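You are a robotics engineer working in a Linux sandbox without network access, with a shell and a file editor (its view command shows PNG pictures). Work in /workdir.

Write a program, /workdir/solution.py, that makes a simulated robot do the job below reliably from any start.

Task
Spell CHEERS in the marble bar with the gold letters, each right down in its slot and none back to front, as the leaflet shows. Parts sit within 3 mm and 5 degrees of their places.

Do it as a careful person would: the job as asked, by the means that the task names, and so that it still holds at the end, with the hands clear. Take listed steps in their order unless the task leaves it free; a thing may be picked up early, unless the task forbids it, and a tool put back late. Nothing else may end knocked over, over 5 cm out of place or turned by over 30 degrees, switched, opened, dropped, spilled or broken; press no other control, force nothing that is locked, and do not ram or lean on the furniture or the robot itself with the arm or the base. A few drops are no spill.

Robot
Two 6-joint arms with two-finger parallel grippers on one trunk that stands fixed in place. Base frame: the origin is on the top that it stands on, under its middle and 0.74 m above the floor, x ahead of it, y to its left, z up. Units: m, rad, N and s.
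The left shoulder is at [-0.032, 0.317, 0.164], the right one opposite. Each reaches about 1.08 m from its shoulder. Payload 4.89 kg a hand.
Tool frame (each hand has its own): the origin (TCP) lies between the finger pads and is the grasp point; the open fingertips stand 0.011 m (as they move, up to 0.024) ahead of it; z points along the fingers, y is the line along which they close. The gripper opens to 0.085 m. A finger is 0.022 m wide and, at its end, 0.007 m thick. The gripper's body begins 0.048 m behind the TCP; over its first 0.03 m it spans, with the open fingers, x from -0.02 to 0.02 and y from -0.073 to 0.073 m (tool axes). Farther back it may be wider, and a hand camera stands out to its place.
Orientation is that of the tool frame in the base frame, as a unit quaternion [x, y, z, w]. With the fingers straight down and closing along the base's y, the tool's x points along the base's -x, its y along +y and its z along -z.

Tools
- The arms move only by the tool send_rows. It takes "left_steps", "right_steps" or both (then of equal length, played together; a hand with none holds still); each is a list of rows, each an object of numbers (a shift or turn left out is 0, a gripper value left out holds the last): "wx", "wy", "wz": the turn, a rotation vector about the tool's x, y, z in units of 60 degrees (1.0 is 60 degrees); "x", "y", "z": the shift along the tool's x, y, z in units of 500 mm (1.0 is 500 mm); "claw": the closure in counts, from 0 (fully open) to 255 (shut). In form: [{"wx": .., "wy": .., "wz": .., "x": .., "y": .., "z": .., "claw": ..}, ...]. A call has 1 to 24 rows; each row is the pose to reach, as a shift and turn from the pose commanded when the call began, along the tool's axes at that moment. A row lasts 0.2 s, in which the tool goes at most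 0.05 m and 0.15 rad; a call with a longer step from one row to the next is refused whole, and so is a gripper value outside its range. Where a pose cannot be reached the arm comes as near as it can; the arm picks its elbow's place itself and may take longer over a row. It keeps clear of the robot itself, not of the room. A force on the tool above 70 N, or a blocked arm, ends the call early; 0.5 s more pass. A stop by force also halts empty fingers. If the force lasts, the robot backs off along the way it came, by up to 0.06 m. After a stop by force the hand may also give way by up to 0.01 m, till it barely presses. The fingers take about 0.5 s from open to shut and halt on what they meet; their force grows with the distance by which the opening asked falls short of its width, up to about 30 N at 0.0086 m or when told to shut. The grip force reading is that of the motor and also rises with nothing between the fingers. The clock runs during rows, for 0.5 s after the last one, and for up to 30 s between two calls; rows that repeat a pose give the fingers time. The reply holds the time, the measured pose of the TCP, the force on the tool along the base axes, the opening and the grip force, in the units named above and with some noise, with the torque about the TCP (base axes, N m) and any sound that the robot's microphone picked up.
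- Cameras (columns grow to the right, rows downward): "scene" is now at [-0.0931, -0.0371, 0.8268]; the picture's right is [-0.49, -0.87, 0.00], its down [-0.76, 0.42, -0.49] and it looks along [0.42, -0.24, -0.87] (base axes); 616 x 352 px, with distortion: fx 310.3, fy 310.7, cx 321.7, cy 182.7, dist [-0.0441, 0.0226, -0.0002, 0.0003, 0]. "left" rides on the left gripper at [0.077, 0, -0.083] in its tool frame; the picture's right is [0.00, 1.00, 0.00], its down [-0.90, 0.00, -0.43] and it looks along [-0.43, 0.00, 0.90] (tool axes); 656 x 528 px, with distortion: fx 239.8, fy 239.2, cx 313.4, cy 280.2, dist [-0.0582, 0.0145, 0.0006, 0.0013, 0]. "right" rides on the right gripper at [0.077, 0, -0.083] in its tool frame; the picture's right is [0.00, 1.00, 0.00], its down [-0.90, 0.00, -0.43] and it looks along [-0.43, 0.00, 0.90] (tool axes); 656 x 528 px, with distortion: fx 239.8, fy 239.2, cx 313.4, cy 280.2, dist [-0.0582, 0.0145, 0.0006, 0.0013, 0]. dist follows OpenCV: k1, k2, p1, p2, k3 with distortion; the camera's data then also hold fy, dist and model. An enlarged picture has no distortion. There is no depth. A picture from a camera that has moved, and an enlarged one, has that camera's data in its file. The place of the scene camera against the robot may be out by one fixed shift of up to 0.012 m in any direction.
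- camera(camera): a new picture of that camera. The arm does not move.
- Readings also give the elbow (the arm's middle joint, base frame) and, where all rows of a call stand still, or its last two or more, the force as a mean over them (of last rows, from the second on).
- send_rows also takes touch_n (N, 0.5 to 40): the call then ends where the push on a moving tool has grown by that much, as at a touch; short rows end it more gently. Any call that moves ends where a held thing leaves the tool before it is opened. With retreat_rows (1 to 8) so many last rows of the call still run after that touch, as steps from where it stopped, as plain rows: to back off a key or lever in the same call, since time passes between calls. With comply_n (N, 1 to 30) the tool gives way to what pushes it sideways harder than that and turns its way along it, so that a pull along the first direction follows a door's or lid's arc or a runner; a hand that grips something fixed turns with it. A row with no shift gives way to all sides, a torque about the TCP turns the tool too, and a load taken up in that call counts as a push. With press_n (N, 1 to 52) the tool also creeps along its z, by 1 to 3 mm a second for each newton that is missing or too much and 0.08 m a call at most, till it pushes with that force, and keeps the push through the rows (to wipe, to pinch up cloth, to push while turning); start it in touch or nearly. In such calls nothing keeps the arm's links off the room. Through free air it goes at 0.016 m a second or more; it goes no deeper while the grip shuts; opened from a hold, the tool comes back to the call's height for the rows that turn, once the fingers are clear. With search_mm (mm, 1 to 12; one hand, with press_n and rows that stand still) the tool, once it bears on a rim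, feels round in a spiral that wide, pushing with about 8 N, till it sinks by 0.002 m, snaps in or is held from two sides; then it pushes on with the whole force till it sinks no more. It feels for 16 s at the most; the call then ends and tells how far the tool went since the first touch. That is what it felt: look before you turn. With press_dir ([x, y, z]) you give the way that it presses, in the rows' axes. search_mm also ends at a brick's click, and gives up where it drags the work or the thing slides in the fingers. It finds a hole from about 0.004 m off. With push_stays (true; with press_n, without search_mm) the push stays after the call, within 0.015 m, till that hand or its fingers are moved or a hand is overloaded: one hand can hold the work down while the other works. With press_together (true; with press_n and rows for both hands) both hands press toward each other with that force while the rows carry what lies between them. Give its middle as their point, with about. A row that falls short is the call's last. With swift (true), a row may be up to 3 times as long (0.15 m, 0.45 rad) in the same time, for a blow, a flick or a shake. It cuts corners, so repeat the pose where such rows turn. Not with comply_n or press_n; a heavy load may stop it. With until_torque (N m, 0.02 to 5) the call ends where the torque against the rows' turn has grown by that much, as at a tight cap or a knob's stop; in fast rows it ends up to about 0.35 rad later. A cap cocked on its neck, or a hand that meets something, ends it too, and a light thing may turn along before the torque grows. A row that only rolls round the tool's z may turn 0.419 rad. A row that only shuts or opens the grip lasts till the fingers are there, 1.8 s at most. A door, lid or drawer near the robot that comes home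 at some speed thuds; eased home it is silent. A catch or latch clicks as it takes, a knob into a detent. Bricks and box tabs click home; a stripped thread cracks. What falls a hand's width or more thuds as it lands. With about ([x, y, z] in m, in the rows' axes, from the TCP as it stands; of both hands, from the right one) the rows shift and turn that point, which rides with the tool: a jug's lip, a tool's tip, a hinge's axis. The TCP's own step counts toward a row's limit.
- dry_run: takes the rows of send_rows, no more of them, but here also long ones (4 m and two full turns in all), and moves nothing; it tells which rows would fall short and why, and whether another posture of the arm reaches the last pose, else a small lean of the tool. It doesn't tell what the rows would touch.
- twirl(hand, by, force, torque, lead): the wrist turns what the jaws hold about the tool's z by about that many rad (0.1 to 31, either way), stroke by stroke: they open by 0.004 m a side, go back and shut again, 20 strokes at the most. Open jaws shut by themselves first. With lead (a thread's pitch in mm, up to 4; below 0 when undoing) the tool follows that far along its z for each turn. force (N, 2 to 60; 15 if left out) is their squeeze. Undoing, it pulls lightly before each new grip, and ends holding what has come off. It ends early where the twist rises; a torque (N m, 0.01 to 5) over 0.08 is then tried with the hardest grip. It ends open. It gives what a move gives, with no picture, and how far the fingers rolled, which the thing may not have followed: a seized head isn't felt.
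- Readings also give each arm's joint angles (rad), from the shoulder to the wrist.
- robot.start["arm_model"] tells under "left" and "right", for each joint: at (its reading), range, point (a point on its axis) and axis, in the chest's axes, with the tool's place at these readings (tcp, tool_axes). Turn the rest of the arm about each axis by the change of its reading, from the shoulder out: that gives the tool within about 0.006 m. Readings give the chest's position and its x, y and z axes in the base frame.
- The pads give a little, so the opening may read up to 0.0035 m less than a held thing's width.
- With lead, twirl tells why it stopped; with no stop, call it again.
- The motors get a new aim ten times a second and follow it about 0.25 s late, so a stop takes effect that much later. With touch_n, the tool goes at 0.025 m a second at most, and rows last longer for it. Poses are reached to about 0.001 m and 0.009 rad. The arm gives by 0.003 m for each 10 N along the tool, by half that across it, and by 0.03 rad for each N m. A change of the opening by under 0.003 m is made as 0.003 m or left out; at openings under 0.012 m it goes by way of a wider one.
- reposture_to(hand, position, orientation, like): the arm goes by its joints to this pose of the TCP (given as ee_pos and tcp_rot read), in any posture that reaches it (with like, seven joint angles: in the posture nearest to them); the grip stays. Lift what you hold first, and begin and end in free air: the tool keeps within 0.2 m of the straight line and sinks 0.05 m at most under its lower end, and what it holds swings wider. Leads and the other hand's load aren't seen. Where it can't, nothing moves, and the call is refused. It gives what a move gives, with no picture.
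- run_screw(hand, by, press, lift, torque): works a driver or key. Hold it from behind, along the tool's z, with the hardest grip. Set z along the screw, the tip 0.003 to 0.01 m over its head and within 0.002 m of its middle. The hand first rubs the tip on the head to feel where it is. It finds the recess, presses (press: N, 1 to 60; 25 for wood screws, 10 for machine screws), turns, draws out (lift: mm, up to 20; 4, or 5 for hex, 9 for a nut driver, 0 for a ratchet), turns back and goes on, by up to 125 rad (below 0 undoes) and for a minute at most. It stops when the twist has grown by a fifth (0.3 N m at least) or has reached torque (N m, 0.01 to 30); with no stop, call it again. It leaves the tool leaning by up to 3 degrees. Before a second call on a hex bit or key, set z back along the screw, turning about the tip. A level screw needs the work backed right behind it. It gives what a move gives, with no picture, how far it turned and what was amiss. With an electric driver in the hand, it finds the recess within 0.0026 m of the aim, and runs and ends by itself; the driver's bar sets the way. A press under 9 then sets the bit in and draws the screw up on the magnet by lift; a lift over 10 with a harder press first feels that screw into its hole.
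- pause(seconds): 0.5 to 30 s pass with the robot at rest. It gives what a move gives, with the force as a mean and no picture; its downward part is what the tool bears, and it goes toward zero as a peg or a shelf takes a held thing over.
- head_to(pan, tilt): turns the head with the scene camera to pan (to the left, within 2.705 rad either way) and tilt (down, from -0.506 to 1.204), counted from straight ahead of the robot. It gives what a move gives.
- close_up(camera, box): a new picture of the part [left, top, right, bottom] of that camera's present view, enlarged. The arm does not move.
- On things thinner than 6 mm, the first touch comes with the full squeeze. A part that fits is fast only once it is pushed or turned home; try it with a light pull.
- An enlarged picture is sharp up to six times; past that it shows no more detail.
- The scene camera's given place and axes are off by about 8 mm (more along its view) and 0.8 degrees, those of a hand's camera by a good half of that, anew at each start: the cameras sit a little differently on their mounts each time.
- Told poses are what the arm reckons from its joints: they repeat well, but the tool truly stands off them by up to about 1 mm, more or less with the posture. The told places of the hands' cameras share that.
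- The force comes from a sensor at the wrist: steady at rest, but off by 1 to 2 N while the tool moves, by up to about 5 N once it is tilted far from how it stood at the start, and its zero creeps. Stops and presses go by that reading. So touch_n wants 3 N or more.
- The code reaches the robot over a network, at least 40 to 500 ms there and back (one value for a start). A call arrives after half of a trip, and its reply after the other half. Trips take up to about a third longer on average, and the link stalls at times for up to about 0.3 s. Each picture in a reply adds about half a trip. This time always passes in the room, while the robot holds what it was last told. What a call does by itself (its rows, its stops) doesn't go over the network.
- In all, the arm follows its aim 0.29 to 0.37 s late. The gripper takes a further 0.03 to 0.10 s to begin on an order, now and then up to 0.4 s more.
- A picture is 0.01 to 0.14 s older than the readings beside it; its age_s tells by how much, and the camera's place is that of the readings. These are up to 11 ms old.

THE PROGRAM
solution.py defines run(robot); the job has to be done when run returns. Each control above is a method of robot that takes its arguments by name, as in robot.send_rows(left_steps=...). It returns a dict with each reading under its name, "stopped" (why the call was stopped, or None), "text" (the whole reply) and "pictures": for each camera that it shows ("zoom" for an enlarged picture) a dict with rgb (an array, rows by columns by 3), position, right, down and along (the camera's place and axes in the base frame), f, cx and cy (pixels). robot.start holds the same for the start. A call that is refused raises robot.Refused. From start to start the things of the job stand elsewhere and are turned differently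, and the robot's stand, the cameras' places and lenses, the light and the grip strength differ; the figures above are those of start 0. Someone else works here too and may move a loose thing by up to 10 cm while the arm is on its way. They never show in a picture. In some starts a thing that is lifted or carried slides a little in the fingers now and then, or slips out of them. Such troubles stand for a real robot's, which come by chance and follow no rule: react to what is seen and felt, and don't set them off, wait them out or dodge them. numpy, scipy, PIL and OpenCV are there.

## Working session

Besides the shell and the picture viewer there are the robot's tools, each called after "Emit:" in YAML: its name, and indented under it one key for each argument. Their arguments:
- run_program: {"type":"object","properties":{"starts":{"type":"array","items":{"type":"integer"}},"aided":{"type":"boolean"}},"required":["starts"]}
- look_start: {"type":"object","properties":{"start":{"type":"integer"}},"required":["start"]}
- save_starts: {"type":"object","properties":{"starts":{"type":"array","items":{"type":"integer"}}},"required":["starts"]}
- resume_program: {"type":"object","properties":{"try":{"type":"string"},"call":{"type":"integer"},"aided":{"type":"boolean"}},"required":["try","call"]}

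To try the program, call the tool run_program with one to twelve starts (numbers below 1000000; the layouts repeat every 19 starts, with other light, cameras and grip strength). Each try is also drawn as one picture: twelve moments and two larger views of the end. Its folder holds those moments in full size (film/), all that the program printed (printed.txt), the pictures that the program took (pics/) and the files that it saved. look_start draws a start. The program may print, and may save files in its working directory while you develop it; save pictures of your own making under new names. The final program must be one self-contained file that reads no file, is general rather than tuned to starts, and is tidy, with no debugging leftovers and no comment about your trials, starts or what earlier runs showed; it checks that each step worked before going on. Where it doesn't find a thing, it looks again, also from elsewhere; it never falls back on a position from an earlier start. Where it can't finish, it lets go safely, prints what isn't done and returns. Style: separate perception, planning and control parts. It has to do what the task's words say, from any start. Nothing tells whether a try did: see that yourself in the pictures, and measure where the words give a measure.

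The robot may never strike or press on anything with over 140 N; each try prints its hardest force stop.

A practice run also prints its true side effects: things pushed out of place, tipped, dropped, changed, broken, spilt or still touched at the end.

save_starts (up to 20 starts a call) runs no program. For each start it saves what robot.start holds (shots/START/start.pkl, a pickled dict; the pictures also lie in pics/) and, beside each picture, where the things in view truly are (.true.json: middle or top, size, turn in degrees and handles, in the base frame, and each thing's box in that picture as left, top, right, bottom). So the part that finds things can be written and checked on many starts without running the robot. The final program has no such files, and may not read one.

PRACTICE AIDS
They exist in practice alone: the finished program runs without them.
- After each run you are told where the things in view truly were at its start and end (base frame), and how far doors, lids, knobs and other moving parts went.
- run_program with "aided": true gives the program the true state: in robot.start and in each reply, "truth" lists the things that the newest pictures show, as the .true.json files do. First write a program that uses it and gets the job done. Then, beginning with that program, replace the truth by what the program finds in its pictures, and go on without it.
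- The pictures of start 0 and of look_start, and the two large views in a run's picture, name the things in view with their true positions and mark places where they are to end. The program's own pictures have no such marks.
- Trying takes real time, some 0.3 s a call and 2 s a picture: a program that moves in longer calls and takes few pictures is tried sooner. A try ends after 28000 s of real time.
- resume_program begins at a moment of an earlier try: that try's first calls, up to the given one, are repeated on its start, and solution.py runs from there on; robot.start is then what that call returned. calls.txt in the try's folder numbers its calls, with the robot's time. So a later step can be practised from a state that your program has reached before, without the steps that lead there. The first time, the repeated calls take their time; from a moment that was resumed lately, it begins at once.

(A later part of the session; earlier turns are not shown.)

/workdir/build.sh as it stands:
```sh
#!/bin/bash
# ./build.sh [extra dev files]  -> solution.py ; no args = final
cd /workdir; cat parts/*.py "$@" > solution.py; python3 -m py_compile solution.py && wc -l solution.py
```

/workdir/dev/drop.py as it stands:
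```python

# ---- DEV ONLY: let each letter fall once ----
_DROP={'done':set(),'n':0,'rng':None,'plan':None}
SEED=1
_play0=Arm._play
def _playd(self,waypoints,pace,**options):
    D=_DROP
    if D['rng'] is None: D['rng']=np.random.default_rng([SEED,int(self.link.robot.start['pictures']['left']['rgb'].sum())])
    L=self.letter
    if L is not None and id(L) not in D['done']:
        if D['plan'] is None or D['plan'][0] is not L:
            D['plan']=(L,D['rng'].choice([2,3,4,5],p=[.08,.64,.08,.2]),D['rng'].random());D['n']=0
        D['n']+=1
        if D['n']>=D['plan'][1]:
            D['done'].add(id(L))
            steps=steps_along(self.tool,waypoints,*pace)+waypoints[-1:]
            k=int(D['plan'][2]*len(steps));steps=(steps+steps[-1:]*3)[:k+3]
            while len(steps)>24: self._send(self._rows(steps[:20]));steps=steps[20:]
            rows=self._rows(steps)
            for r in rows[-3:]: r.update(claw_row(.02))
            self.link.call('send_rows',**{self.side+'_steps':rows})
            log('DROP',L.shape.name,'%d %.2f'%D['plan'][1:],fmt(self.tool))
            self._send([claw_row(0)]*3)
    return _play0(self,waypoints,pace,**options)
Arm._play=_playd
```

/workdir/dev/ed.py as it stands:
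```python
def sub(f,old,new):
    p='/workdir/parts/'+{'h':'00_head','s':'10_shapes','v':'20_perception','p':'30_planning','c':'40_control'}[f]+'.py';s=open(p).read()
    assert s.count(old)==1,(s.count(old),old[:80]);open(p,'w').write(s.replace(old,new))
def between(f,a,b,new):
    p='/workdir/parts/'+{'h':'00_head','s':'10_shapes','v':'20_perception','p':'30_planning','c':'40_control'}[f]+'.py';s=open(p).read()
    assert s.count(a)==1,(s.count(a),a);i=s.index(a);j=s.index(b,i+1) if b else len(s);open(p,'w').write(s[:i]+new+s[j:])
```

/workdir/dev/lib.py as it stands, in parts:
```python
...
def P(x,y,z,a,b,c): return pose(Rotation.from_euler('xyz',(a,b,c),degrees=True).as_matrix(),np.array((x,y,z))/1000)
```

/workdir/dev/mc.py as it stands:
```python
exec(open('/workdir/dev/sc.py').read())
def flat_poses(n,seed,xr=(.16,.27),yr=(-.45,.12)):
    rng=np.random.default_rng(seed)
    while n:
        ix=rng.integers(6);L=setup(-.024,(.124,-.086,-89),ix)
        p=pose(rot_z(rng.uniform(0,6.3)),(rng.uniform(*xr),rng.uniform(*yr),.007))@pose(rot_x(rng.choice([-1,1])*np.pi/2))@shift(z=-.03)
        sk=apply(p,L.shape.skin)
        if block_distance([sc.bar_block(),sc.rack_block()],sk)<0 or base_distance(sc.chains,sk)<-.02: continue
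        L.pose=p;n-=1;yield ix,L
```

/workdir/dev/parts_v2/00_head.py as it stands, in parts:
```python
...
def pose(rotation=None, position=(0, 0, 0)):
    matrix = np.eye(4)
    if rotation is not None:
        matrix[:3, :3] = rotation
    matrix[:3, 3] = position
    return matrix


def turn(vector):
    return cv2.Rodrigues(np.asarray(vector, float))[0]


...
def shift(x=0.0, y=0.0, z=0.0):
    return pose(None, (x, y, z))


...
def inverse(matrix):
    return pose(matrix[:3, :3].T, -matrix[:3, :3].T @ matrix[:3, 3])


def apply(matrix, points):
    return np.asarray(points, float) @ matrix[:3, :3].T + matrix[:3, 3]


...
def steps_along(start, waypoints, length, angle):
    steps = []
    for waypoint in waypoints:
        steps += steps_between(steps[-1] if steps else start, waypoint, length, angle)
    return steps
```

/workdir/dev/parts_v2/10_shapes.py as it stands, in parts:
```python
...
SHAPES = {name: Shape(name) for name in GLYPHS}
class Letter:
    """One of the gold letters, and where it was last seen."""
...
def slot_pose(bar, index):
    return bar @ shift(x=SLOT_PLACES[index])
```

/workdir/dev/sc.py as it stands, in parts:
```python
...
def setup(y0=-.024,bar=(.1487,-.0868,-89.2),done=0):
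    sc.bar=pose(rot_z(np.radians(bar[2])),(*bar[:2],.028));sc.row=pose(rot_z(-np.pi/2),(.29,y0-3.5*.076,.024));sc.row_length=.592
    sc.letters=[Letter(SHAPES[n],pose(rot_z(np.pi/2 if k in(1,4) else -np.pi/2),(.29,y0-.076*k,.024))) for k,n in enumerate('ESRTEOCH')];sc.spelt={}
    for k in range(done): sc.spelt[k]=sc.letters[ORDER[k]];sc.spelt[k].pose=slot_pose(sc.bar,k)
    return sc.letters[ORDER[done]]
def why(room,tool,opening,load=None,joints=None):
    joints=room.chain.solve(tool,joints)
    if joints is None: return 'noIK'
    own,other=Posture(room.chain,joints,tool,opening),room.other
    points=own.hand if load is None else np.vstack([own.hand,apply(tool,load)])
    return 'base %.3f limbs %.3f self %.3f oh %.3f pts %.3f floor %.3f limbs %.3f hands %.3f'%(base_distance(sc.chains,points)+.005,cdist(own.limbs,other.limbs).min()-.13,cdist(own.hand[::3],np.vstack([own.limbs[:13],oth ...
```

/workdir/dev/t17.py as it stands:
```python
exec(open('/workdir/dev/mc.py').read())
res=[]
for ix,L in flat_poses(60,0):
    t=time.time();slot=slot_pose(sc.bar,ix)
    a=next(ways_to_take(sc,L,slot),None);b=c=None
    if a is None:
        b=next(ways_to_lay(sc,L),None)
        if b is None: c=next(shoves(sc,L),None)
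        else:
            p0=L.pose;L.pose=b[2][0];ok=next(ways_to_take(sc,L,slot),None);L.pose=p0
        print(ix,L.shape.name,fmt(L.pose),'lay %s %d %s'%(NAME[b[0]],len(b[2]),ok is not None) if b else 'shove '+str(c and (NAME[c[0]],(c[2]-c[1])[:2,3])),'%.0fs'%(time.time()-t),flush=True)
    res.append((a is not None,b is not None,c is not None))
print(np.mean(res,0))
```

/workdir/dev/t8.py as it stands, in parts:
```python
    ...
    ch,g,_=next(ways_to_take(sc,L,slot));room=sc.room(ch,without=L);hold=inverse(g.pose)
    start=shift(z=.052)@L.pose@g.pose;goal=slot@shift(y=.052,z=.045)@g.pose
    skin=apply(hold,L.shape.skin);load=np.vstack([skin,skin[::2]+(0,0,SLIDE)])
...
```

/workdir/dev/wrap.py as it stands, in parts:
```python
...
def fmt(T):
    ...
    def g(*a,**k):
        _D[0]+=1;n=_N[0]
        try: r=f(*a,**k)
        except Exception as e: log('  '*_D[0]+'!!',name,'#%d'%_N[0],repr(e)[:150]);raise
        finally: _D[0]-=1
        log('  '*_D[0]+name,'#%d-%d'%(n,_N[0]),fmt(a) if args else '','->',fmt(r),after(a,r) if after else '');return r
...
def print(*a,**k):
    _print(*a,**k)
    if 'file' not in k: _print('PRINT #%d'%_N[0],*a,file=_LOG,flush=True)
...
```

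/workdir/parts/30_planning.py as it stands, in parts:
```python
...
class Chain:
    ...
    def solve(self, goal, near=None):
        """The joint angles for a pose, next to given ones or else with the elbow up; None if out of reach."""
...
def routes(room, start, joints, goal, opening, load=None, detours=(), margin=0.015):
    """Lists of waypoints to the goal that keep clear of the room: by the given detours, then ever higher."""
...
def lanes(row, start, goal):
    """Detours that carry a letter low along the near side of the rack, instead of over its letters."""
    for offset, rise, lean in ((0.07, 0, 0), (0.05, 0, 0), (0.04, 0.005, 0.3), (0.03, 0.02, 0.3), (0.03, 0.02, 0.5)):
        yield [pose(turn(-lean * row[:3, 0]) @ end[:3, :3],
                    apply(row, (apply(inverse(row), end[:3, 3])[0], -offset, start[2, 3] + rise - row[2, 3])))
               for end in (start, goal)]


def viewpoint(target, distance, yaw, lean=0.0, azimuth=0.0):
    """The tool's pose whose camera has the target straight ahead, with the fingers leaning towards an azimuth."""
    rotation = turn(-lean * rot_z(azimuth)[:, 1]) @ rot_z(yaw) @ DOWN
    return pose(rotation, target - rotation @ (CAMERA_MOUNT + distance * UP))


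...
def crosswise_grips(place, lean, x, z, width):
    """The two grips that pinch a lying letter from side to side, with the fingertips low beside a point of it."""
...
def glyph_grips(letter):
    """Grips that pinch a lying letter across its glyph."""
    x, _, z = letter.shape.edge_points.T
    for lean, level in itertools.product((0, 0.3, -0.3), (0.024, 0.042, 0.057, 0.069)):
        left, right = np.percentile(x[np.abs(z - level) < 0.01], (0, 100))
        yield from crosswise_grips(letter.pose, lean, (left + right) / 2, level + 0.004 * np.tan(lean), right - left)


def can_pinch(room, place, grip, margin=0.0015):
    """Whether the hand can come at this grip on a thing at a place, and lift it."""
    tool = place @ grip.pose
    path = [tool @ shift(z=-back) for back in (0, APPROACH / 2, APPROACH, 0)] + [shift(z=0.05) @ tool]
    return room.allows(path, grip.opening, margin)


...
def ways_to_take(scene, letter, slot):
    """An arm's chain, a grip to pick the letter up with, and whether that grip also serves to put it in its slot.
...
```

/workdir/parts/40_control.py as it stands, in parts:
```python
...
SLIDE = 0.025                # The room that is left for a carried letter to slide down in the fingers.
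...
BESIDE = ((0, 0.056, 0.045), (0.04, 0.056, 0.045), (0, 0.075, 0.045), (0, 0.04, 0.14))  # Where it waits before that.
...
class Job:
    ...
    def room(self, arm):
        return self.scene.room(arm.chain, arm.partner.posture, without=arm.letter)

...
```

View /workdir/m1.png

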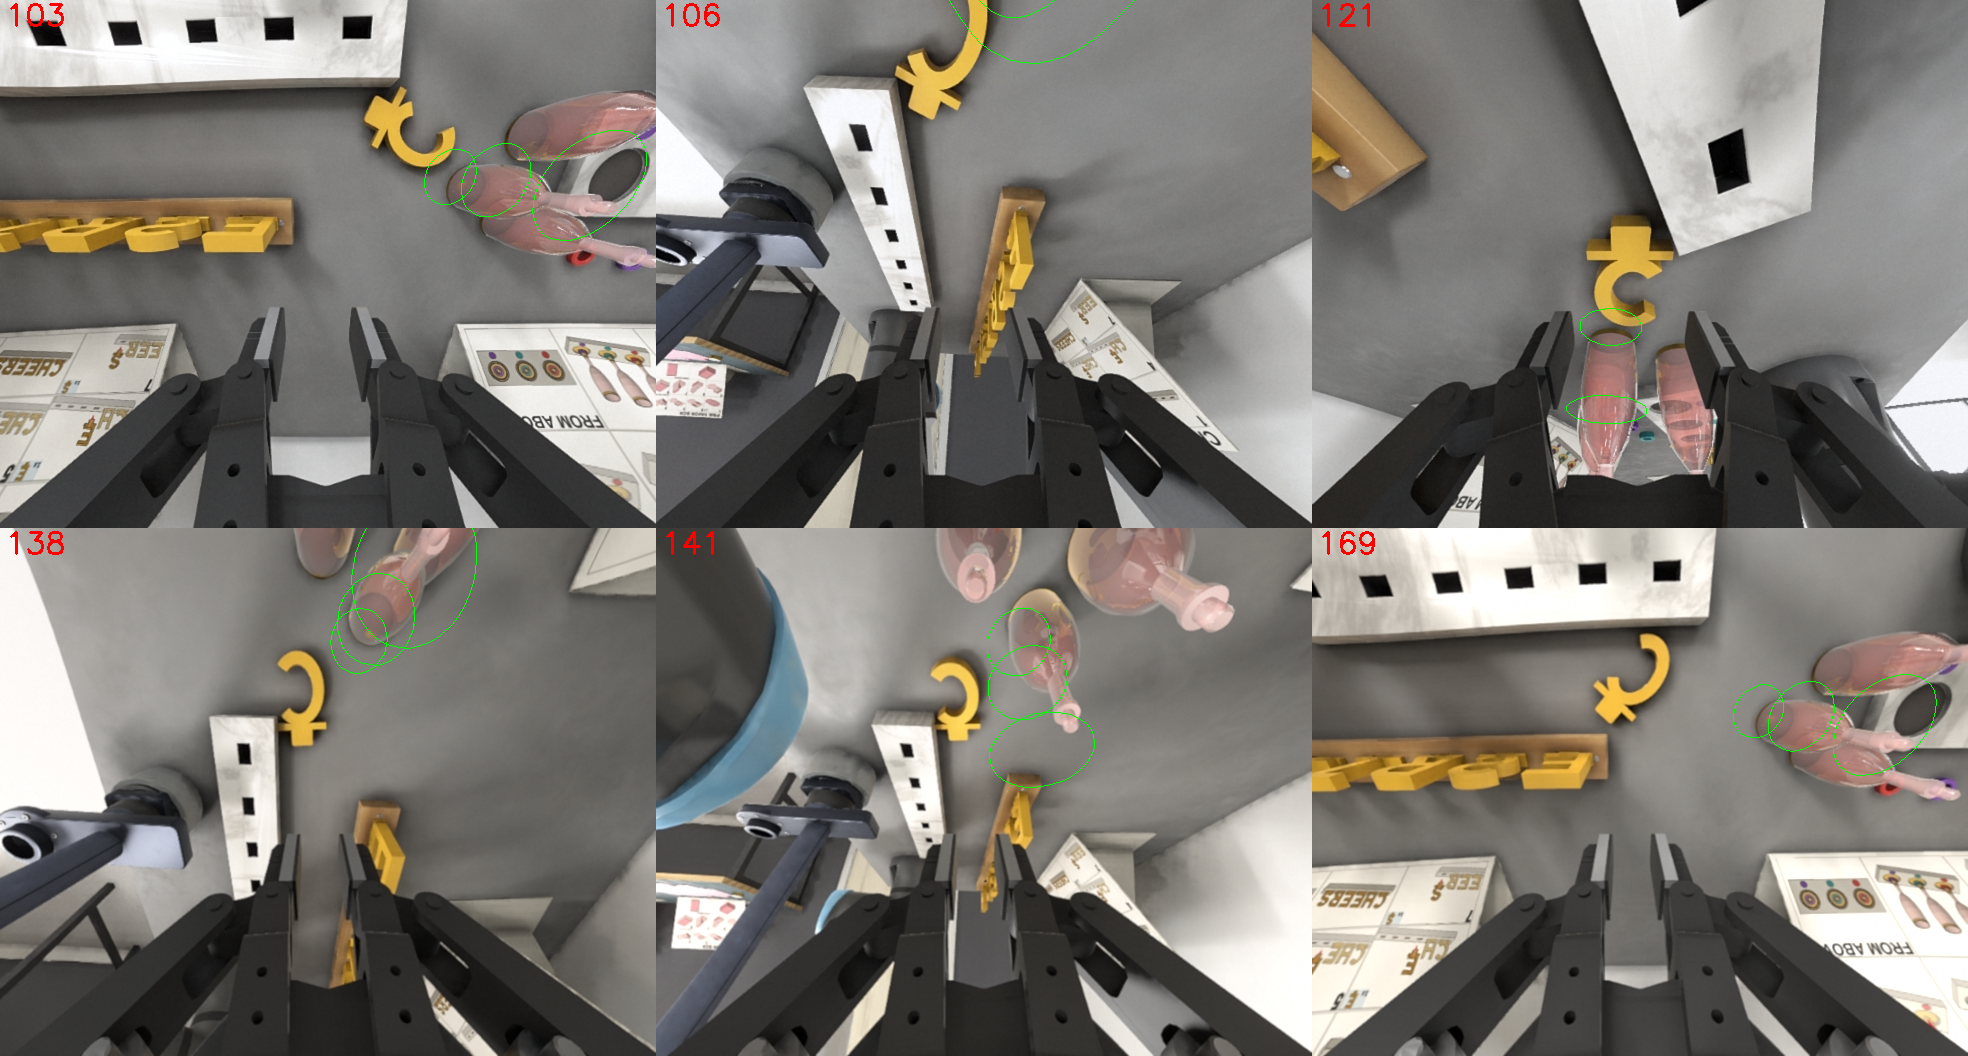

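```bash
cd /workdir; cat > /tmp/e.py <<'EOF'
exec(open('/workdir/dev/ed.py').read())
between('p','def glyph_grips(letter):','def can_pinch(','''def glyph_grips(letter):
    """Grips that pinch a lying letter across its glyph, where it meets the middles of both pads."""
    x, _, z = letter.shape.edge_points.T
    for lean, level in itertools.product((0, 0.3, -0.3), (0.042, 0.058, 0.025, 0.069)):
        met, beside = (x[np.abs(z - level) < half] for half in (0.006, 0.014))
        if np.ptp(beside) < np.ptp(met) + 0.003:
            middle = (met.min() + met.max()) / 2
            yield from crosswise_grips(letter.pose, lean, middle, level + 0.004 * np.tan(lean), np.ptp(met))


''')
between('p','def lanes(row, start, goal):','def viewpoint(','''def lanes(row, start, goal):
    """Detours that carry a letter low along the near side of the rack, instead of over its letters.

    They leave that side early if they can, to keep away from what stands beyond the rack's end.
    """
    first, last = (apply(inverse(row), end[:3, 3])[0] for end in (start, goal))
    sides = ((0.07, 0, 0), (0.05, 0, 0), (0.04, 0.005, 0.3), (0.03, 0.02, 0.3), (0.03, 0.02, 0.5))
    for (offset, rise, lean), share in itertools.product(sides, (0.5, 1)):
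        height = start[2, 3] + rise - row[2, 3]
        yield [pose(turn(-lean * row[:3, 0]) @ end[:3, :3], apply(row, (along, -offset, height)))
               for end, along in ((start, first), (goal, first + share * (last - first)))]


''')
EOF
python3 /tmp/e.py; sed -i 's/shift(y=.052,z=.045)/shift(y=.056,z=.045)/' dev/t8.py; python3 dev/t8.py; cat > /tmp/a.py <<'EOF'
exec(open('/workdir/dev/sc.py').read())
for n in 'CHERS':
    L=Letter(SHAPES[n],P(200,0,7,90,0,0));print(n,[fmt(g.pose)[:18]+' %.0f'%(g.width*1000) for g in list(glyph_grips(L))[::2] if abs(g.pose[2,2])<.01])
EOF
python3 /tmp/a.py; timeout 400 python3 dev/t17.py | tail -1
```

```text
-0.024 (0.127, -0.087, -90.8)
  C right 180.0 0.0 -0.0) True 250,-468,137 250,-189,137   watch 0 True True
  H right 180.0 0.0 -0.0) True 250,-544,137 250,-260,137   watch 0 True True
  E right 0.0 0.0 -0.0) True 220,-24,132 220,-39,132   watch 0 True True
  E right 0.0 0.0 -0.0) True 250,-328,137 250,-224,137   watch 0 True True
  R right 0.0 -11.5 -0.0) True 220,-176,132 220,-181,132   watch 0 True True
  S right 0.0 -22.9 -0.0) True 220,-100,132 220,-176,132   watch 2 True False
-0.074 (0.127, -0.087, -90.8)
  C right 180.0 22.9 0.0) True 250,-518,137 250,89,137   watch 0 True True
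  H right 180.0 0.0 -0.0) True 250,-594,137 250,-285,137   watch 0 True True
  E right 0.0 0.0 -0.0) True 220,-74,132 220,-64,132   watch 0 True True
  E right 0.0 0.0 -0.0) True 250,-378,137 250,-249,137   watch 0 True True
  R right 0.0 -11.5 -0.0) True 220,-226,132 220,-206,132   watch 0 True True
  S right 0.0 -22.9 -0.0) True 220,-150,132 220,-201,132   watch 2 True False
-0.074 (0.135, -0.078, -90)
  C right 180.0 22.9 0.0) True None   watch 0 True True
  S right 0.0 -22.9 -0.0) True 220,-150,132 220,-196,132   watch 36 True True
-0.074 (0.115, -0.096, -86)
  C right 180.0 11.5 -0.0) True 250,-518,137 250,-217,137   watch 0 True True
  R right 0.0 -11.5 -0.0) True 220,-226,132 220,-208,132   watch 0 True True
  S right 0.0 -22.9 -0.0) False 220,-150,132 220,-203,132   watch 0 True False
-0.074 (0.115, -0.096, -94)
  C right 180.0 22.9 0.0) True 250,-518,137 250,77,137   watch 0 True True
  R right 0.0 -11.5 -0.0) True 220,-226,132 220,-212,132   watch 0 True True
  S right 0.0 -22.9 -0.0) False 220,-150,132 220,-207,132   watch 2 True False
C ['(-19.7 19.0 42.0 | 13']
H ['(0.0 14.9 42.0 | 9 52', '(0.0 14.9 58.0 | 9 52', '(0.0 14.9 25.0 | 9 52', '(0.0 14.9 69.0 | 9 52']
E ['(-5.0 16.6 42.0 |  42', '(-1.0 15.3 69.0 |  50']
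R ['(-1.3 15.4 42.0 |  49', '(-0.5 15.1 58.0 |  51', '(-1.2 15.4 69.0 |  50']
S ['(2.3 15.8 25.0 | 9 47', '(-0.3 15.8 69.0 |  47']
[0.4667 0.3333 0.2   ]<sys>:0: UserWarning: Gimbal lock detected. Setting third angle to zero since it is not possible to uniquely determine all angles.
```

```bash
cd /workdir; cat > /tmp/a.py <<'EOF'
exec(open('/workdir/dev/sc.py').read())
for bar in((.127,-.087,-90.8),(.135,-.078,-90)):
    L=setup(-.074,bar,0);slot=slot_pose(sc.bar,0)
    ch,g,_=next(ways_to_take(sc,L,slot));room=sc.room(ch,without=L);hold=inverse(g.pose)
    start=shift(z=.052)@L.pose@g.pose;goal=slot@shift(y=.056,z=.045)@g.pose
    skin=apply(hold,L.shape.skin);load=np.vstack([skin,skin[::2]+(0,0,SLIDE)])
    print(fmt(start),fmt(goal));print('goal',why(room,goal,.014,load));print('start',why(room,start,.014,load))
    for ends in list(lanes(sc.row,start,goal))[:3]:
        print([fmt(e) for e in ends])
        for t in steps_along(start,ends+[goal],.06,.3): print('   ',fmt(t)[:22],why(room,t,.014,load))
    break
EOF
python3 /tmp/a.py 2>&1 | cut -c1-170
```

```text
(290.0 -518.0 132.0 | -180.0 22.9 -90.0) (185.5 89.2 129.0 | -180.0 22.9 -90.8)
goal base 0.074 limbs 0.165 self 0.097 oh 0.265 pts 0.006 floor 0.032 limbs 0.099 hands 0.303
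start base 0.101 limbs 0.357 self 0.072 oh 0.434 pts 0.010 floor 0.035 limbs 0.039 hands 0.745
['(220.0 -518.0 132.0 | -180.0 22.9 -90.0)', '(220.0 -214.4 132.0 | -180.0 22.9 -90.8)']
    (255.0 -518.0 132.0 |  base 0.072 limbs 0.337 self 0.047 oh 0.401 pts 0.020 floor 0.035 limbs 0.033 hands 0.752
    (220.0 -518.0 132.0 |  noIK
    (220.0 -467.4 132.0 |  noIK
    (220.0 -416.8 132.0 |  noIK
    (220.0 -366.2 132.0 |  base 0.002 limbs 0.158 self -0.081 oh 0.351 pts 0.045 floor 0.035 limbs 0.037 hands 0.624
    (220.0 -315.6 132.0 |  noIK
    (220.0 -265.0 132.0 |  base 0.047 limbs 0.302 self -0.065 oh 0.521 pts 0.045 floor 0.035 limbs 0.076 hands 0.536
    (220.0 -214.4 132.0 |  base 0.065 limbs 0.395 self -0.018 oh 0.476 pts 0.045 floor 0.035 limbs 0.076 hands 0.493
    (214.2 -163.8 131.5 |  base 0.090 limbs 0.396 self 0.042 oh 0.435 pts 0.047 floor 0.034 limbs 0.085 hands 0.454
    (208.5 -113.2 131.0 |  base 0.121 limbs 0.351 self 0.099 oh 0.396 pts 0.040 floor 0.034 limbs 0.098 hands 0.418
    (202.7 -62.6 130.5 | - base 0.091 limbs 0.303 self 0.143 oh 0.360 pts 0.034 floor 0.033 limbs 0.108 hands 0.384
    (197.0 -12.0 130.0 | - base 0.078 limbs 0.256 self 0.187 oh 0.325 pts 0.027 floor 0.033 limbs 0.116 hands 0.354
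    (191.2 38.6 129.5 | -1 base 0.075 limbs 0.210 self 0.147 oh 0.294 pts 0.021 floor 0.032 limbs 0.122 hands 0.327
    (185.5 89.2 129.0 | -1 base 0.074 limbs 0.165 self 0.097 oh 0.265 pts 0.006 floor 0.032 limbs 0.099 hands 0.303
['(220.0 -518.0 132.0 | -180.0 22.9 -90.0)', '(220.0 89.2 132.0 | -180.0 22.9 -90.8)']
    (255.0 -518.0 132.0 |  base 0.072 limbs 0.337 self 0.047 oh 0.401 pts 0.020 floor 0.035 limbs 0.033 hands 0.752
    (220.0 -518.0 132.0 |  noIK
    (220.0 -462.8 132.0 |  noIK
    (220.0 -407.6 132.0 |  base 0.002 limbs 0.193 self -0.066 oh 0.319 pts 0.045 floor 0.035 limbs 0.032 hands 0.660
    (220.0 -352.4 132.0 |  base 0.003 limbs 0.154 self -0.083 oh 0.371 pts 0.045 floor 0.035 limbs 0.040 hands 0.611
    (220.0 -297.2 132.0 |  base 0.025 limbs 0.215 self -0.078 oh 0.499 pts 0.045 floor 0.035 limbs 0.066 hands 0.563
    (220.0 -242.0 132.0 |  base 0.056 limbs 0.368 self -0.048 oh 0.500 pts 0.045 floor 0.035 limbs 0.076 hands 0.517
    (220.0 -186.8 132.0 |  base 0.080 limbs 0.393 self 0.017 oh 0.452 pts 0.046 floor 0.035 limbs 0.080 hands 0.470
    (220.0 -131.6 132.0 |  base 0.117 limbs 0.372 self 0.084 oh 0.405 pts 0.045 floor 0.035 limbs 0.093 hands 0.426
    (220.0 -76.4 132.0 | - base 0.111 limbs 0.322 self 0.142 oh 0.360 pts 0.045 floor 0.035 limbs 0.103 hands 0.384
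    (220.0 -21.2 132.0 | - base 0.094 limbs 0.273 self 0.191 oh 0.318 pts 0.048 floor 0.035 limbs 0.112 hands 0.345
    (220.0 34.0 132.0 | 18 base 0.092 limbs 0.226 self 0.161 oh 0.277 pts 0.050 floor 0.035 limbs 0.118 hands 0.309
    (220.0 89.2 132.0 | -1 base 0.098 limbs 0.182 self 0.111 oh 0.239 pts 0.006 floor 0.035 limbs 0.102 hands 0.277
    (185.5 89.2 129.0 | -1 base 0.074 limbs 0.165 self 0.097 oh 0.265 pts 0.006 floor 0.032 limbs 0.099 hands 0.303
['(240.0 -518.0 132.0 | -180.0 22.9 -90.0)', '(240.0 -214.4 132.0 | -180.0 22.9 -90.8)']
    (240.0 -518.0 132.0 |  noIK
    (240.0 -467.4 132.0 |  base 0.033 limbs 0.267 self -0.005 oh 0.355 pts 0.026 floor 0.035 limbs 0.033 hands 0.709
    (240.0 -416.8 132.0 |  base 0.022 limbs 0.212 self -0.038 oh 0.352 pts 0.027 floor 0.035 limbs 0.037 hands 0.663
    (240.0 -366.2 132.0 |  base 0.022 limbs 0.185 self -0.061 oh 0.395 pts 0.026 floor 0.035 limbs 0.046 hands 0.617
    (240.0 -315.6 132.0 |  base 0.033 limbs 0.223 self -0.062 oh 0.488 pts 0.026 floor 0.035 limbs 0.066 hands 0.573
    (240.0 -265.0 132.0 |  base 0.061 limbs 0.327 self -0.038 oh 0.514 pts 0.026 floor 0.035 limbs 0.076 hands 0.529
    (240.0 -214.4 132.0 |  base 0.083 limbs 0.394 self 0.005 oh 0.469 pts 0.026 floor 0.035 limbs 0.076 hands 0.485
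    (230.9 -163.8 131.5 |  base 0.102 limbs 0.395 self 0.054 oh 0.428 pts 0.034 floor 0.034 limbs 0.084 hands 0.447
    (221.8 -113.2 131.0 |  base 0.132 limbs 0.355 self 0.106 oh 0.390 pts 0.043 floor 0.034 limbs 0.097 hands 0.411
    (212.7 -62.6 130.5 | - base 0.098 limbs 0.306 self 0.149 oh 0.354 pts 0.044 floor 0.033 limbs 0.106 hands 0.379
    (203.6 -12.0 130.0 | - base 0.080 limbs 0.258 self 0.190 oh 0.321 pts 0.034 floor 0.033 limbs 0.115 hands 0.350
    (194.6 38.6 129.5 | -1 base 0.075 limbs 0.211 self 0.148 oh 0.291 pts 0.024 floor 0.032 limbs 0.122 hands 0.324
    (185.5 89.2 129.0 | -1 base 0.074 limbs 0.165 self 0.097 oh 0.265 pts 0.006 floor 0.032 limbs 0.099 hands 0.303
```

```bash
cd /workdir; cat > /tmp/e.py <<'EOF'
exec(open('/workdir/dev/ed.py').read())
sub('p','for (offset, rise, lean), share in itertools.product(sides, (0.5, 1)):','for share, (offset, rise, lean) in itertools.product((0.5, 0.7, 1), sides):')
EOF
python3 /tmp/e.py; time python3 dev/t8.py | grep -E "^-| C | H "; cat > /tmp/a.py <<'EOF'
exec(open('/workdir/dev/sc.py').read())
for bar in((.135,-.078,-90),):
    L=setup(-.074,bar,0);slot=slot_pose(sc.bar,0)
    ch,g,_=next(ways_to_take(sc,L,slot));room=sc.room(ch,without=L);hold=inverse(g.pose)
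    start=shift(z=.052)@L.pose@g.pose
    skin=apply(hold,L.shape.skin);load=np.vstack([skin,skin[::2]+(0,0,SLIDE)])
    for b in BESIDE:
        goal=slot@shift(*b)@g.pose
        w=next(routes(room,start,ch.solve(start),goal,.014,load,lanes(sc.row,start,goal)),None)
        print('goal',why(room,goal,.014,load),w and [fmt(p)[:20] for p in w])
EOF
python3 /tmp/a.py
```

```text
-0.024 (0.127, -0.087, -90.8)
  C right 180.0 0.0 -0.0) True 250,-468,137 250,-189,137   watch 0 True True
  H right 180.0 0.0 -0.0) True 250,-544,137 250,-260,137   watch 0 True True
-0.074 (0.127, -0.087, -90.8)
  C right 180.0 22.9 0.0) True 260,-518,152 260,-214,152   watch 0 True True
  H right 180.0 0.0 -0.0) True 250,-594,137 250,-285,137   watch 0 True True
-0.074 (0.135, -0.078, -90)
  C right 180.0 22.9 0.0) True None   watch 0 True True
-0.074 (0.115, -0.096, -86)
  C right 180.0 11.5 -0.0) True 250,-518,137 250,-217,137   watch 0 True True
-0.074 (0.115, -0.096, -94)
  C right 180.0 22.9 0.0) True 260,-518,152 260,-221,152   watch 0 True True
goal base 0.077 limbs 0.160 self 0.090 oh 0.254 pts -0.004 floor 0.032 limbs 0.093 hands 0.294 None
goal base 0.074 limbs 0.192 self 0.128 oh 0.280 pts 0.015 floor 0.032 limbs 0.119 hands 0.315 ['(260.0 -518.0 152.0 ', '(260.0 -421.8 152.0 ', '(260.0 -325.7 152.0 ', '(260.0 -229.5 152.0 ', '(191.0 59.0 129.0 | ']
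goal base 0.092 limbs 0.169 self 0.098 oh 0.240 pts -0.004 floor 0.032 limbs 0.093 hands 0.280 None
goal base 0.120 limbs 0.161 self 0.096 oh 0.232 pts -0.003 floor 0.127 limbs 0.139 hands 0.260 None
real	0m5.764s
user	0m5.846s
sys	0m0.060s
```

```bash
cd /workdir; sed -i 's/^SEED=1/SEED=2/' dev/drop.py; ./build.sh dev/wrap.py dev/drop.py
```

```text
1933 solution.py
```

Emit:
run_program:
  starts: [202,213,203,204,205,206,207,208]
  aided: true

```text
start 202: the program ran to its end; ended at 1686 s after 897 calls; force stops 0; side effects: none; picture: runs/026_start202/film.png
truly, at the start (base frame, m): marble bar middle [0.193, -0.357, 0.014], turned -100.0 degrees; c-shaped letter middle [0.29, -0.53, 0.054], turned -90.0 degrees; h-shaped letter middle [0.29, -0.606, 0.055], turned -90.0 degrees; e-shaped letter middle [0.29, -0.074, 0.055], turned -90.0 degrees; e-shaped letter middle [0.29, -0.378, 0.055], turned 90.0 degrees; r-shaped letter middle [0.29, -0.226, 0.055], turned -90.0 degrees; s-shaped letter middle [0.29, -0.15, 0.054], turned 90.0 degrees; t-shaped letter middle [0.29, -0.302, 0.055], turned -90.0 degrees; flute bowl middle [0.24, 0.152, 0.076], turned -90.0 degrees; flute bowl middle [0.285, 0.224, 0.076], turned -90.0 degrees; flute bowl middle [0.195, 0.226, 0.076], turned -90.0 degrees
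truly, at the end (base frame, m): marble bar middle [0.125, -0.086, 0.014], turned -89.0 degrees; c-shaped letter middle [0.124, 0.078, 0.058], turned -89.0 degrees; h-shaped letter middle [0.204, -0.474, 0.007], turned 48.0 degrees; e-shaped letter middle [0.125, -0.053, 0.059], turned -89.0 degrees; e-shaped letter middle [0.126, -0.119, 0.059], turned -89.0 degrees; r-shaped letter middle [0.126, -0.186, 0.059], turned -90.0 degrees; s-shaped letter middle [0.127, -0.251, 0.058], turned -89.0 degrees; flute leaflet middle [0.539, 0.42, 0.133], turned -90.0 degrees; sign leaflet middle [0.59, -0.406, 0.133], turned -83.0 degrees; t-shaped letter middle [0.29, -0.302, 0.055], turned -90.0 degrees; flute bowl middle [0.285, 0.224, 0.076], turned -90.0 degrees; o-shaped letter middle [0.29, -0.454, 0.054], turned -90.0 degrees; flute bowl middle [0.24, 0.152, 0.076], turned -90.0 degrees; flute bowl middle [0.195, 0.226, 0.076], turned -90.0 degrees
Trouble: the letter C slipped out of the fingers.
Trouble: the letter C slipped out of the fingers.
Trouble: the letter H slipped out of the fingers.
Trouble: the letter H slipped out of the fingers.
Trouble: the fingers shut to 0.000 m instead of 0.056 m.
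Trouble: the letter H could not be got into its slot.
Trouble: the letter E slipped out of the fingers.
Trouble: the letter E slipped out of the fingers.
Trouble: the letter S slipped out of the fingers.
Trouble: the fingers met something beside the letter S.
Not done: the letter H is not in slot 2.

start 213: the program ran to its end; ended at 157 s after 83 calls; force stops 0; side effects: none; picture: runs/026_start213/film.png
truly, at the start (base frame, m): marble bar middle [0.2, -0.347, 0.014], turned -92.0 degrees; c-shaped letter middle [0.29, -0.53, 0.054], turned -90.0 degrees; h-shaped letter middle [0.29, -0.606, 0.055], turned -90.0 degrees; e-shaped letter middle [0.29, -0.074, 0.055], turned -90.0 degrees; e-shaped letter middle [0.29, -0.378, 0.055], turned 90.0 degrees; r-shaped letter middle [0.29, -0.226, 0.055], turned -90.0 degrees; s-shaped letter middle [0.29, -0.15, 0.054], turned 90.0 degrees; flute bowl middle [0.24, 0.152, 0.076], turned -90.0 degrees; t-shaped letter middle [0.29, -0.302, 0.055], turned -90.0 degrees; flute bowl middle [0.285, 0.224, 0.076], turned -90.0 degrees; flute bowl middle [0.195, 0.226, 0.076], turned -90.0 degrees
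truly, at the end (base frame, m): marble bar middle [0.126, -0.087, 0.014], turned -89.0 degrees; c-shaped letter middle [0.29, -0.53, 0.054], turned -90.0 degrees; h-shaped letter middle [0.29, -0.606, 0.055], turned -90.0 degrees; e-shaped letter middle [0.29, -0.074, 0.055], turned -90.0 degrees; e-shaped letter middle [0.29, -0.378, 0.055], turned 90.0 degrees; r-shaped letter middle [0.29, -0.226, 0.055], turned -90.0 degrees; s-shaped letter middle [0.29, -0.15, 0.054], turned 90.0 degrees; flute leaflet middle [0.539, 0.42, 0.133], turned -90.0 degrees; flute bowl middle [0.285, 0.224, 0.076], turned -90.0 degrees; flute bowl middle [0.24, 0.152, 0.076], turned -90.0 degrees; flute bowl middle [0.195, 0.226, 0.076], turned -90.0 degrees
Trouble: the bar could not be found.
Not done: the letter C is not in slot 1.
Not done: the letter H is not in slot 2.
Not done: the letter E is not in slot 3.
Not done: the letter E is not in slot 4.
Not done: the letter R is not in slot 5.
Not done: the letter S is not in slot 6.

start 203: the program ran to its end; ended at 1407 s after 789 calls; force stops 0; side effects: none; picture: runs/026_start203/film.png
truly, at the start (base frame, m): marble bar middle [0.223, -0.279, 0.014], turned -89.0 degrees; c-shaped letter middle [0.29, -0.48, 0.054], turned -90.0 degrees; h-shaped letter middle [0.29, -0.556, 0.055], turned -90.0 degrees; e-shaped letter middle [0.29, -0.024, 0.055], turned -90.0 degrees; e-shaped letter middle [0.29, -0.328, 0.055], turned 90.0 degrees; r-shaped letter middle [0.29, -0.176, 0.055], turned -90.0 degrees; s-shaped letter middle [0.29, -0.1, 0.054], turned 90.0 degrees; sign leaflet middle [0.569, -0.179, 0.133], turned -103.0 degrees; t-shaped letter middle [0.29, -0.252, 0.055], turned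 -90.0 degrees; flute bowl middle [0.24, 0.202, 0.076], turned -90.0 degrees; flute bowl middle [0.285, 0.274, 0.076], turned -90.0 degrees; o-shaped letter middle [0.29, -0.404, 0.054], turned -90.0 degrees
truly, at the end (base frame, m): marble bar middle [0.121, -0.086, 0.014], turned -88.0 degrees; c-shaped letter middle [0.116, 0.079, 0.058], turned -88.0 degrees; h-shaped letter middle [0.118, 0.013, 0.059], turned 92.0 degrees; e-shaped letter middle [0.12, -0.053, 0.059], turned -88.0 degrees; e-shaped letter middle [0.122, -0.119, 0.059], turned -88.0 degrees; r-shaped letter middle [0.124, -0.185, 0.059], turned -88.0 degrees; s-shaped letter middle [0.127, -0.251, 0.058], turned -88.0 degrees; sign leaflet middle [0.569, -0.179, 0.133], turned -103.0 degrees; flute leaflet middle [0.539, 0.47, 0.133], turned -90.0 degrees; t-shaped letter middle [0.29, -0.252, 0.055], turned -90.0 degrees; flute bowl middle [0.285, 0.274, 0.076], turned -90.0 degrees; o-shaped letter middle [0.29, -0.404, 0.054], turned -90.0 degrees; flute bowl middle [0.24, 0.202, 0.076], turned -90.0 degrees; flute bowl middle [0.195, 0.276, 0.076], turned -90.0 degrees
Trouble: the letter C slipped out of the fingers.
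Trouble: the letter H slipped out of the fingers.
Trouble: the letter E slipped out of the fingers.
Trouble: the letter E slipped out of the fingers.
Trouble: the letter R slipped out of the fingers.

start 204: the program ran to its end; ended at 1711 s after 982 calls; force stops 0; side effects: none; picture: runs/026_start204/film.png
truly, at the start (base frame, m): marble bar middle [0.202, -0.313, 0.014], turned -89.0 degrees; c-shaped letter middle [0.29, -0.48, 0.054], turned -90.0 degrees; h-shaped letter middle [0.29, -0.556, 0.055], turned -90.0 degrees; e-shaped letter middle [0.29, -0.024, 0.055], turned -90.0 degrees; e-shaped letter middle [0.29, -0.328, 0.055], turned 90.0 degrees; r-shaped letter middle [0.29, -0.176, 0.055], turned -90.0 degrees; s-shaped letter middle [0.29, -0.1, 0.054], turned 90.0 degrees; t-shaped letter middle [0.29, -0.252, 0.055], turned -90.0 degrees; flute bowl middle [0.24, 0.202, 0.076], turned -90.0 degrees; flute bowl middle [0.285, 0.274, 0.076], turned -90.0 degrees
truly, at the end (base frame, m): marble bar middle [0.125, -0.087, 0.014], turned -89.0 degrees; c-shaped letter middle [0.121, 0.078, 0.058], turned -88.0 degrees; h-shaped letter middle [0.123, 0.012, 0.059], turned -89.0 degrees; e-shaped letter middle [0.124, -0.054, 0.059], turned -88.0 degrees; e-shaped letter middle [0.126, -0.12, 0.059], turned -89.0 degrees; r-shaped letter middle [0.127, -0.186, 0.059], turned -89.0 degrees; s-shaped letter middle [0.129, -0.252, 0.058], turned -89.0 degrees; sign leaflet middle [0.499, -0.372, 0.133], turned -109.0 degrees; flute leaflet middle [0.539, 0.47, 0.133], turned -90.0 degrees; t-shaped letter middle [0.29, -0.252, 0.055], turned -90.0 degrees; flute bowl middle [0.285, 0.274, 0.076], turned -90.0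 degrees; o-shaped letter middle [0.29, -0.405, 0.054], turned -90.0 degrees; flute bowl middle [0.24, 0.202, 0.076], turned -90.0 degrees; flute bowl middle [0.195, 0.276, 0.076], turned -90.0 degrees
Trouble: the letter C slipped out of the fingers.
Trouble: the fingers shut to 0.000 m instead of 0.013 m.
Trouble: the letter H slipped out of the fingers.
Trouble: the letter E slipped out of the fingers.
Trouble: the letter E slipped out of the fingers.
Trouble: the letter R slipped out of the fingers.
Trouble: the letter S slipped out of the fingers.
Trouble: the letter S slipped out of the fingers.

start 205: the program ran to its end; ended at 2008 s after 955 calls; force stops 0; side effects: none; picture: runs/026_start205/film.png
truly, at the start (base frame, m): marble bar middle [0.184, -0.243, 0.014], turned -81.0 degrees; c-shaped letter middle [0.29, -0.48, 0.054], turned -90.0 degrees; h-shaped letter middle [0.29, -0.556, 0.055], turned -90.0 degrees; e-shaped letter middle [0.29, -0.024, 0.055], turned -90.0 degrees; e-shaped letter middle [0.29, -0.328, 0.055], turned 90.0 degrees; r-shaped letter middle [0.29, -0.176, 0.055], turned -90.0 degrees; s-shaped letter middle [0.29, -0.1, 0.054], turned 90.0 degrees; t-shaped letter middle [0.29, -0.252, 0.055], turned -90.0 degrees; flute bowl middle [0.24, 0.202, 0.076], turned -90.0 degrees; sign leaflet middle [0.495, -0.344, 0.133], turned -90.0 degrees; flute bowl middle [0.285, 0.274, 0.076], turned -90.0 degrees
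truly, at the end (base frame, m): marble bar middle [0.121, -0.085, 0.014], turned -85.0 degrees; c-shaped letter middle [0.108, 0.08, 0.058], turned -86.0 degrees; h-shaped letter middle [0.114, 0.014, 0.059], turned -85.0 degrees; e-shaped letter middle [0.119, -0.052, 0.059], turned -86.0 degrees; e-shaped letter middle [0.124, -0.118, 0.059], turned -86.0 degrees; r-shaped letter middle [0.129, -0.184, 0.059], turned -86.0 degrees; s-shaped letter middle [0.135, -0.25, 0.058], turned -86.0 degrees; sign leaflet middle [0.495, -0.344, 0.133], turned -90.0 degrees; flute leaflet middle [0.539, 0.47, 0.133], turned -90.0 degrees; t-shaped letter middle [0.29, -0.252, 0.055], turned -94.0 degrees; flute bowl middle [0.285, 0.274, 0.076], turned -90.0 degrees; o-shaped letter middle [0.29, -0.404, 0.054], turned -90.0 degrees; flute bowl middle [0.24, 0.202, 0.076], turned -90.0 degrees; flute bowl middle [0.195, 0.276, 0.076], turned -90.0 degrees
Trouble: the letter C slipped out of the fingers.
Trouble: the letter E slipped out of the fingers.
Trouble: the letter E slipped out of the fingers.
Trouble: the fingers shut to 0.000 m instead of 0.024 m.
Trouble: the letter R slipped out of the fingers.
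Trouble: the letter R slipped out of the fingers.
Trouble: the letter S slipped out of the fingers.
Trouble: the letter S slipped out of the fingers.

start 206: the program ran to its end; ended at 1269 s after 728 calls; force stops 0; side effects: none; picture: runs/026_start206/film.png
truly, at the start (base frame, m): marble bar middle [0.185, -0.313, 0.014], turned -89.0 degrees; c-shaped letter middle [0.29, -0.48, 0.054], turned -90.0 degrees; h-shaped letter middle [0.29, -0.556, 0.055], turned -90.0 degrees; e-shaped letter middle [0.29, -0.024, 0.055], turned -90.0 degrees; e-shaped letter middle [0.29, -0.328, 0.055], turned 90.0 degrees; r-shaped letter middle [0.29, -0.176, 0.055], turned -90.0 degrees; s-shaped letter middle [0.29, -0.1, 0.054], turned 90.0 degrees; t-shaped letter middle [0.29, -0.252, 0.055], turned -90.0 degrees; flute bowl middle [0.24, 0.202, 0.076], turned -90.0 degrees; flute bowl middle [0.285, 0.274, 0.076], turned -90.0 degrees; sign leaflet middle [0.584, -0.396, 0.133], turned -96.0 degrees
truly, at the end (base frame, m): marble bar middle [0.124, -0.087, 0.014], turned -89.0 degrees; c-shaped letter middle [0.121, 0.077, 0.058], turned -89.0 degrees; h-shaped letter middle [0.123, 0.012, 0.059], turned 91.0 degrees; e-shaped letter middle [0.123, -0.054, 0.059], turned -89.0 degrees; e-shaped letter middle [0.125, -0.12, 0.059], turned -89.0 degrees; r-shaped letter middle [0.127, -0.186, 0.059], turned -89.0 degrees; s-shaped letter middle [0.128, -0.252, 0.058], turned -89.0 degrees; flute leaflet middle [0.539, 0.47, 0.133], turned -90.0 degrees; t-shaped letter middle [0.29, -0.252, 0.055], turned -90.0 degrees; sign leaflet middle [0.584, -0.396, 0.133], turned -96.0 degrees; flute bowl middle [0.285, 0.274, 0.076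], turned -90.0 degrees; o-shaped letter middle [0.29, -0.404, 0.054], turned -87.0 degrees; flute bowl middle [0.24, 0.202, 0.076], turned -90.0 degrees; flute bowl middle [0.195, 0.276, 0.076], turned -90.0 degrees
Trouble: the letter C slipped out of the fingers.
Trouble: the letter H slipped out of the fingers.
Trouble: the letter E slipped out of the fingers.
Trouble: the letter E slipped out of the fingers.
Trouble: the letter R slipped out of the fingers.
Trouble: the letter S slipped out of the fingers.

start 207: the program ran to its end; ended at 1116 s after 619 calls; force stops 0; side effects: none; picture: runs/026_start207/film.png
truly, at the start (base frame, m): marble bar middle [0.217, -0.308, 0.014], turned -89.0 degrees; c-shaped letter middle [0.29, -0.48, 0.054], turned -90.0 degrees; h-shaped letter middle [0.29, -0.556, 0.055], turned -90.0 degrees; e-shaped letter middle [0.29, -0.024, 0.055], turned -90.0 degrees; e-shaped letter middle [0.29, -0.328, 0.055], turned 90.0 degrees; r-shaped letter middle [0.29, -0.176, 0.055], turned -90.0 degrees; s-shaped letter middle [0.29, -0.1, 0.054], turned 90.0 degrees; sign leaflet middle [0.548, -0.197, 0.133], turned -106.0 degrees; t-shaped letter middle [0.29, -0.252, 0.055], turned -90.0 degrees
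truly, at the end (base frame, m): marble bar middle [0.122, -0.086, 0.014], turned -89.0 degrees; c-shaped letter middle [0.118, 0.08, 0.058], turned -89.0 degrees; h-shaped letter middle [0.12, 0.013, 0.059], turned -89.0 degrees; e-shaped letter middle [0.121, -0.053, 0.059], turned -89.0 degrees; e-shaped letter middle [0.123, -0.119, 0.059], turned -89.0 degrees; r-shaped letter middle [0.125, -0.185, 0.059], turned -88.0 degrees; s-shaped letter middle [0.127, -0.251, 0.058], turned -89.0 degrees; sign leaflet middle [0.548, -0.197, 0.133], turned -106.0 degrees; flute leaflet middle [0.539, 0.47, 0.133], turned -90.0 degrees; t-shaped letter middle [0.29, -0.252, 0.055], turned -90.0 degrees; flute bowl middle [0.285, 0.274, 0.076], turned -90.0 degrees; o-shaped letter middle [0.29, -0.404, 0.054], turned -90.0 degrees; flute bowl middle [0.24, 0.202, 0.076], turned -90.0 degrees; flute bowl middle [0.195, 0.276, 0.076], turned -90.0 degrees
Trouble: the letter C slipped out of the fingers.
Trouble: the letter E slipped out of the fingers.
Trouble: the letter E slipped out of the fingers.
Trouble: the letter S slipped out of the fingers.

start 208: the program ran to its end; ended at 2934 s after 1374 calls; force stops 0; side effects: none; picture: runs/026_start208/film.png
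truly, at the start (base frame, m): marble bar middle [0.204, -0.272, 0.014], turned -88.0 degrees; c-shaped letter middle [0.29, -0.48, 0.054], turned -90.0 degrees; h-shaped letter middle [0.29, -0.556, 0.055], turned -90.0 degrees; e-shaped letter middle [0.29, -0.024, 0.055], turned -90.0 degrees; e-shaped letter middle [0.29, -0.328, 0.055], turned 90.0 degrees; r-shaped letter middle [0.29, -0.176, 0.055], turned -90.0 degrees; s-shaped letter middle [0.29, -0.1, 0.054], turned 90.0 degrees; sign leaflet middle [0.58, -0.193, 0.133], turned -98.0 degrees; t-shaped letter middle [0.29, -0.252, 0.055], turned -90.0 degrees; o-shaped letter middle [0.29, -0.404, 0.054], turned -90.0 degrees; flute bowl middle [0.24, 0.202, 0.076], turned -90.0 degrees
truly, at the end (base frame, m): marble bar middle [0.123, -0.086, 0.014], turned -88.0 degrees; c-shaped letter middle [0.119, 0.079, 0.058], turned -88.0 degrees; h-shaped letter middle [0.12, 0.013, 0.059], turned -88.0 degrees; e-shaped letter middle [0.122, -0.053, 0.059], turned -88.0 degrees; e-shaped letter middle [0.124, -0.119, 0.059], turned -88.0 degrees; r-shaped letter middle [0.126, -0.185, 0.059], turned -89.0 degrees; s-shaped letter middle [0.128, -0.251, 0.058], turned -88.0 degrees; sign leaflet middle [0.58, -0.193, 0.133], turned -98.0 degrees; flute leaflet middle [0.539, 0.47, 0.133], turned -90.0 degrees; t-shaped letter middle [0.29, -0.252, 0.055], turned -90.0 degrees; flute bowl middle [0.285, 0.274, 0.076], turned -90.0 degrees; o-shaped letter middle [0.29, -0.404, 0.054], turned -90.0 degrees; flute bowl middle [0.24, 0.202, 0.076], turned -90.0 degrees; flute bowl middle [0.195, 0.276, 0.076], turned -90.0 degrees
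Trouble: the letter C slipped out of the fingers.
Trouble: the fingers shut to 0.000 m instead of 0.056 m.
Trouble: the letter C slipped out of the fingers.
Trouble: the letter C slipped out of the fingers.
Trouble: the letter H slipped out of the fingers.
Trouble: the letter H slipped out of the fingers.
Trouble: the letter E slipped out of the fingers.
Trouble: the letter E slipped out of the fingers.
Trouble: the letter E slipped out of the fingers.
Trouble: the letter E slipped out of the fingers.
Trouble: the letter E slipped out of the fingers.
Trouble: the other hand cannot see the slot.
Trouble: the letter R slipped out of the fingers.
Trouble: the letter S slipped out of the fingers.
```

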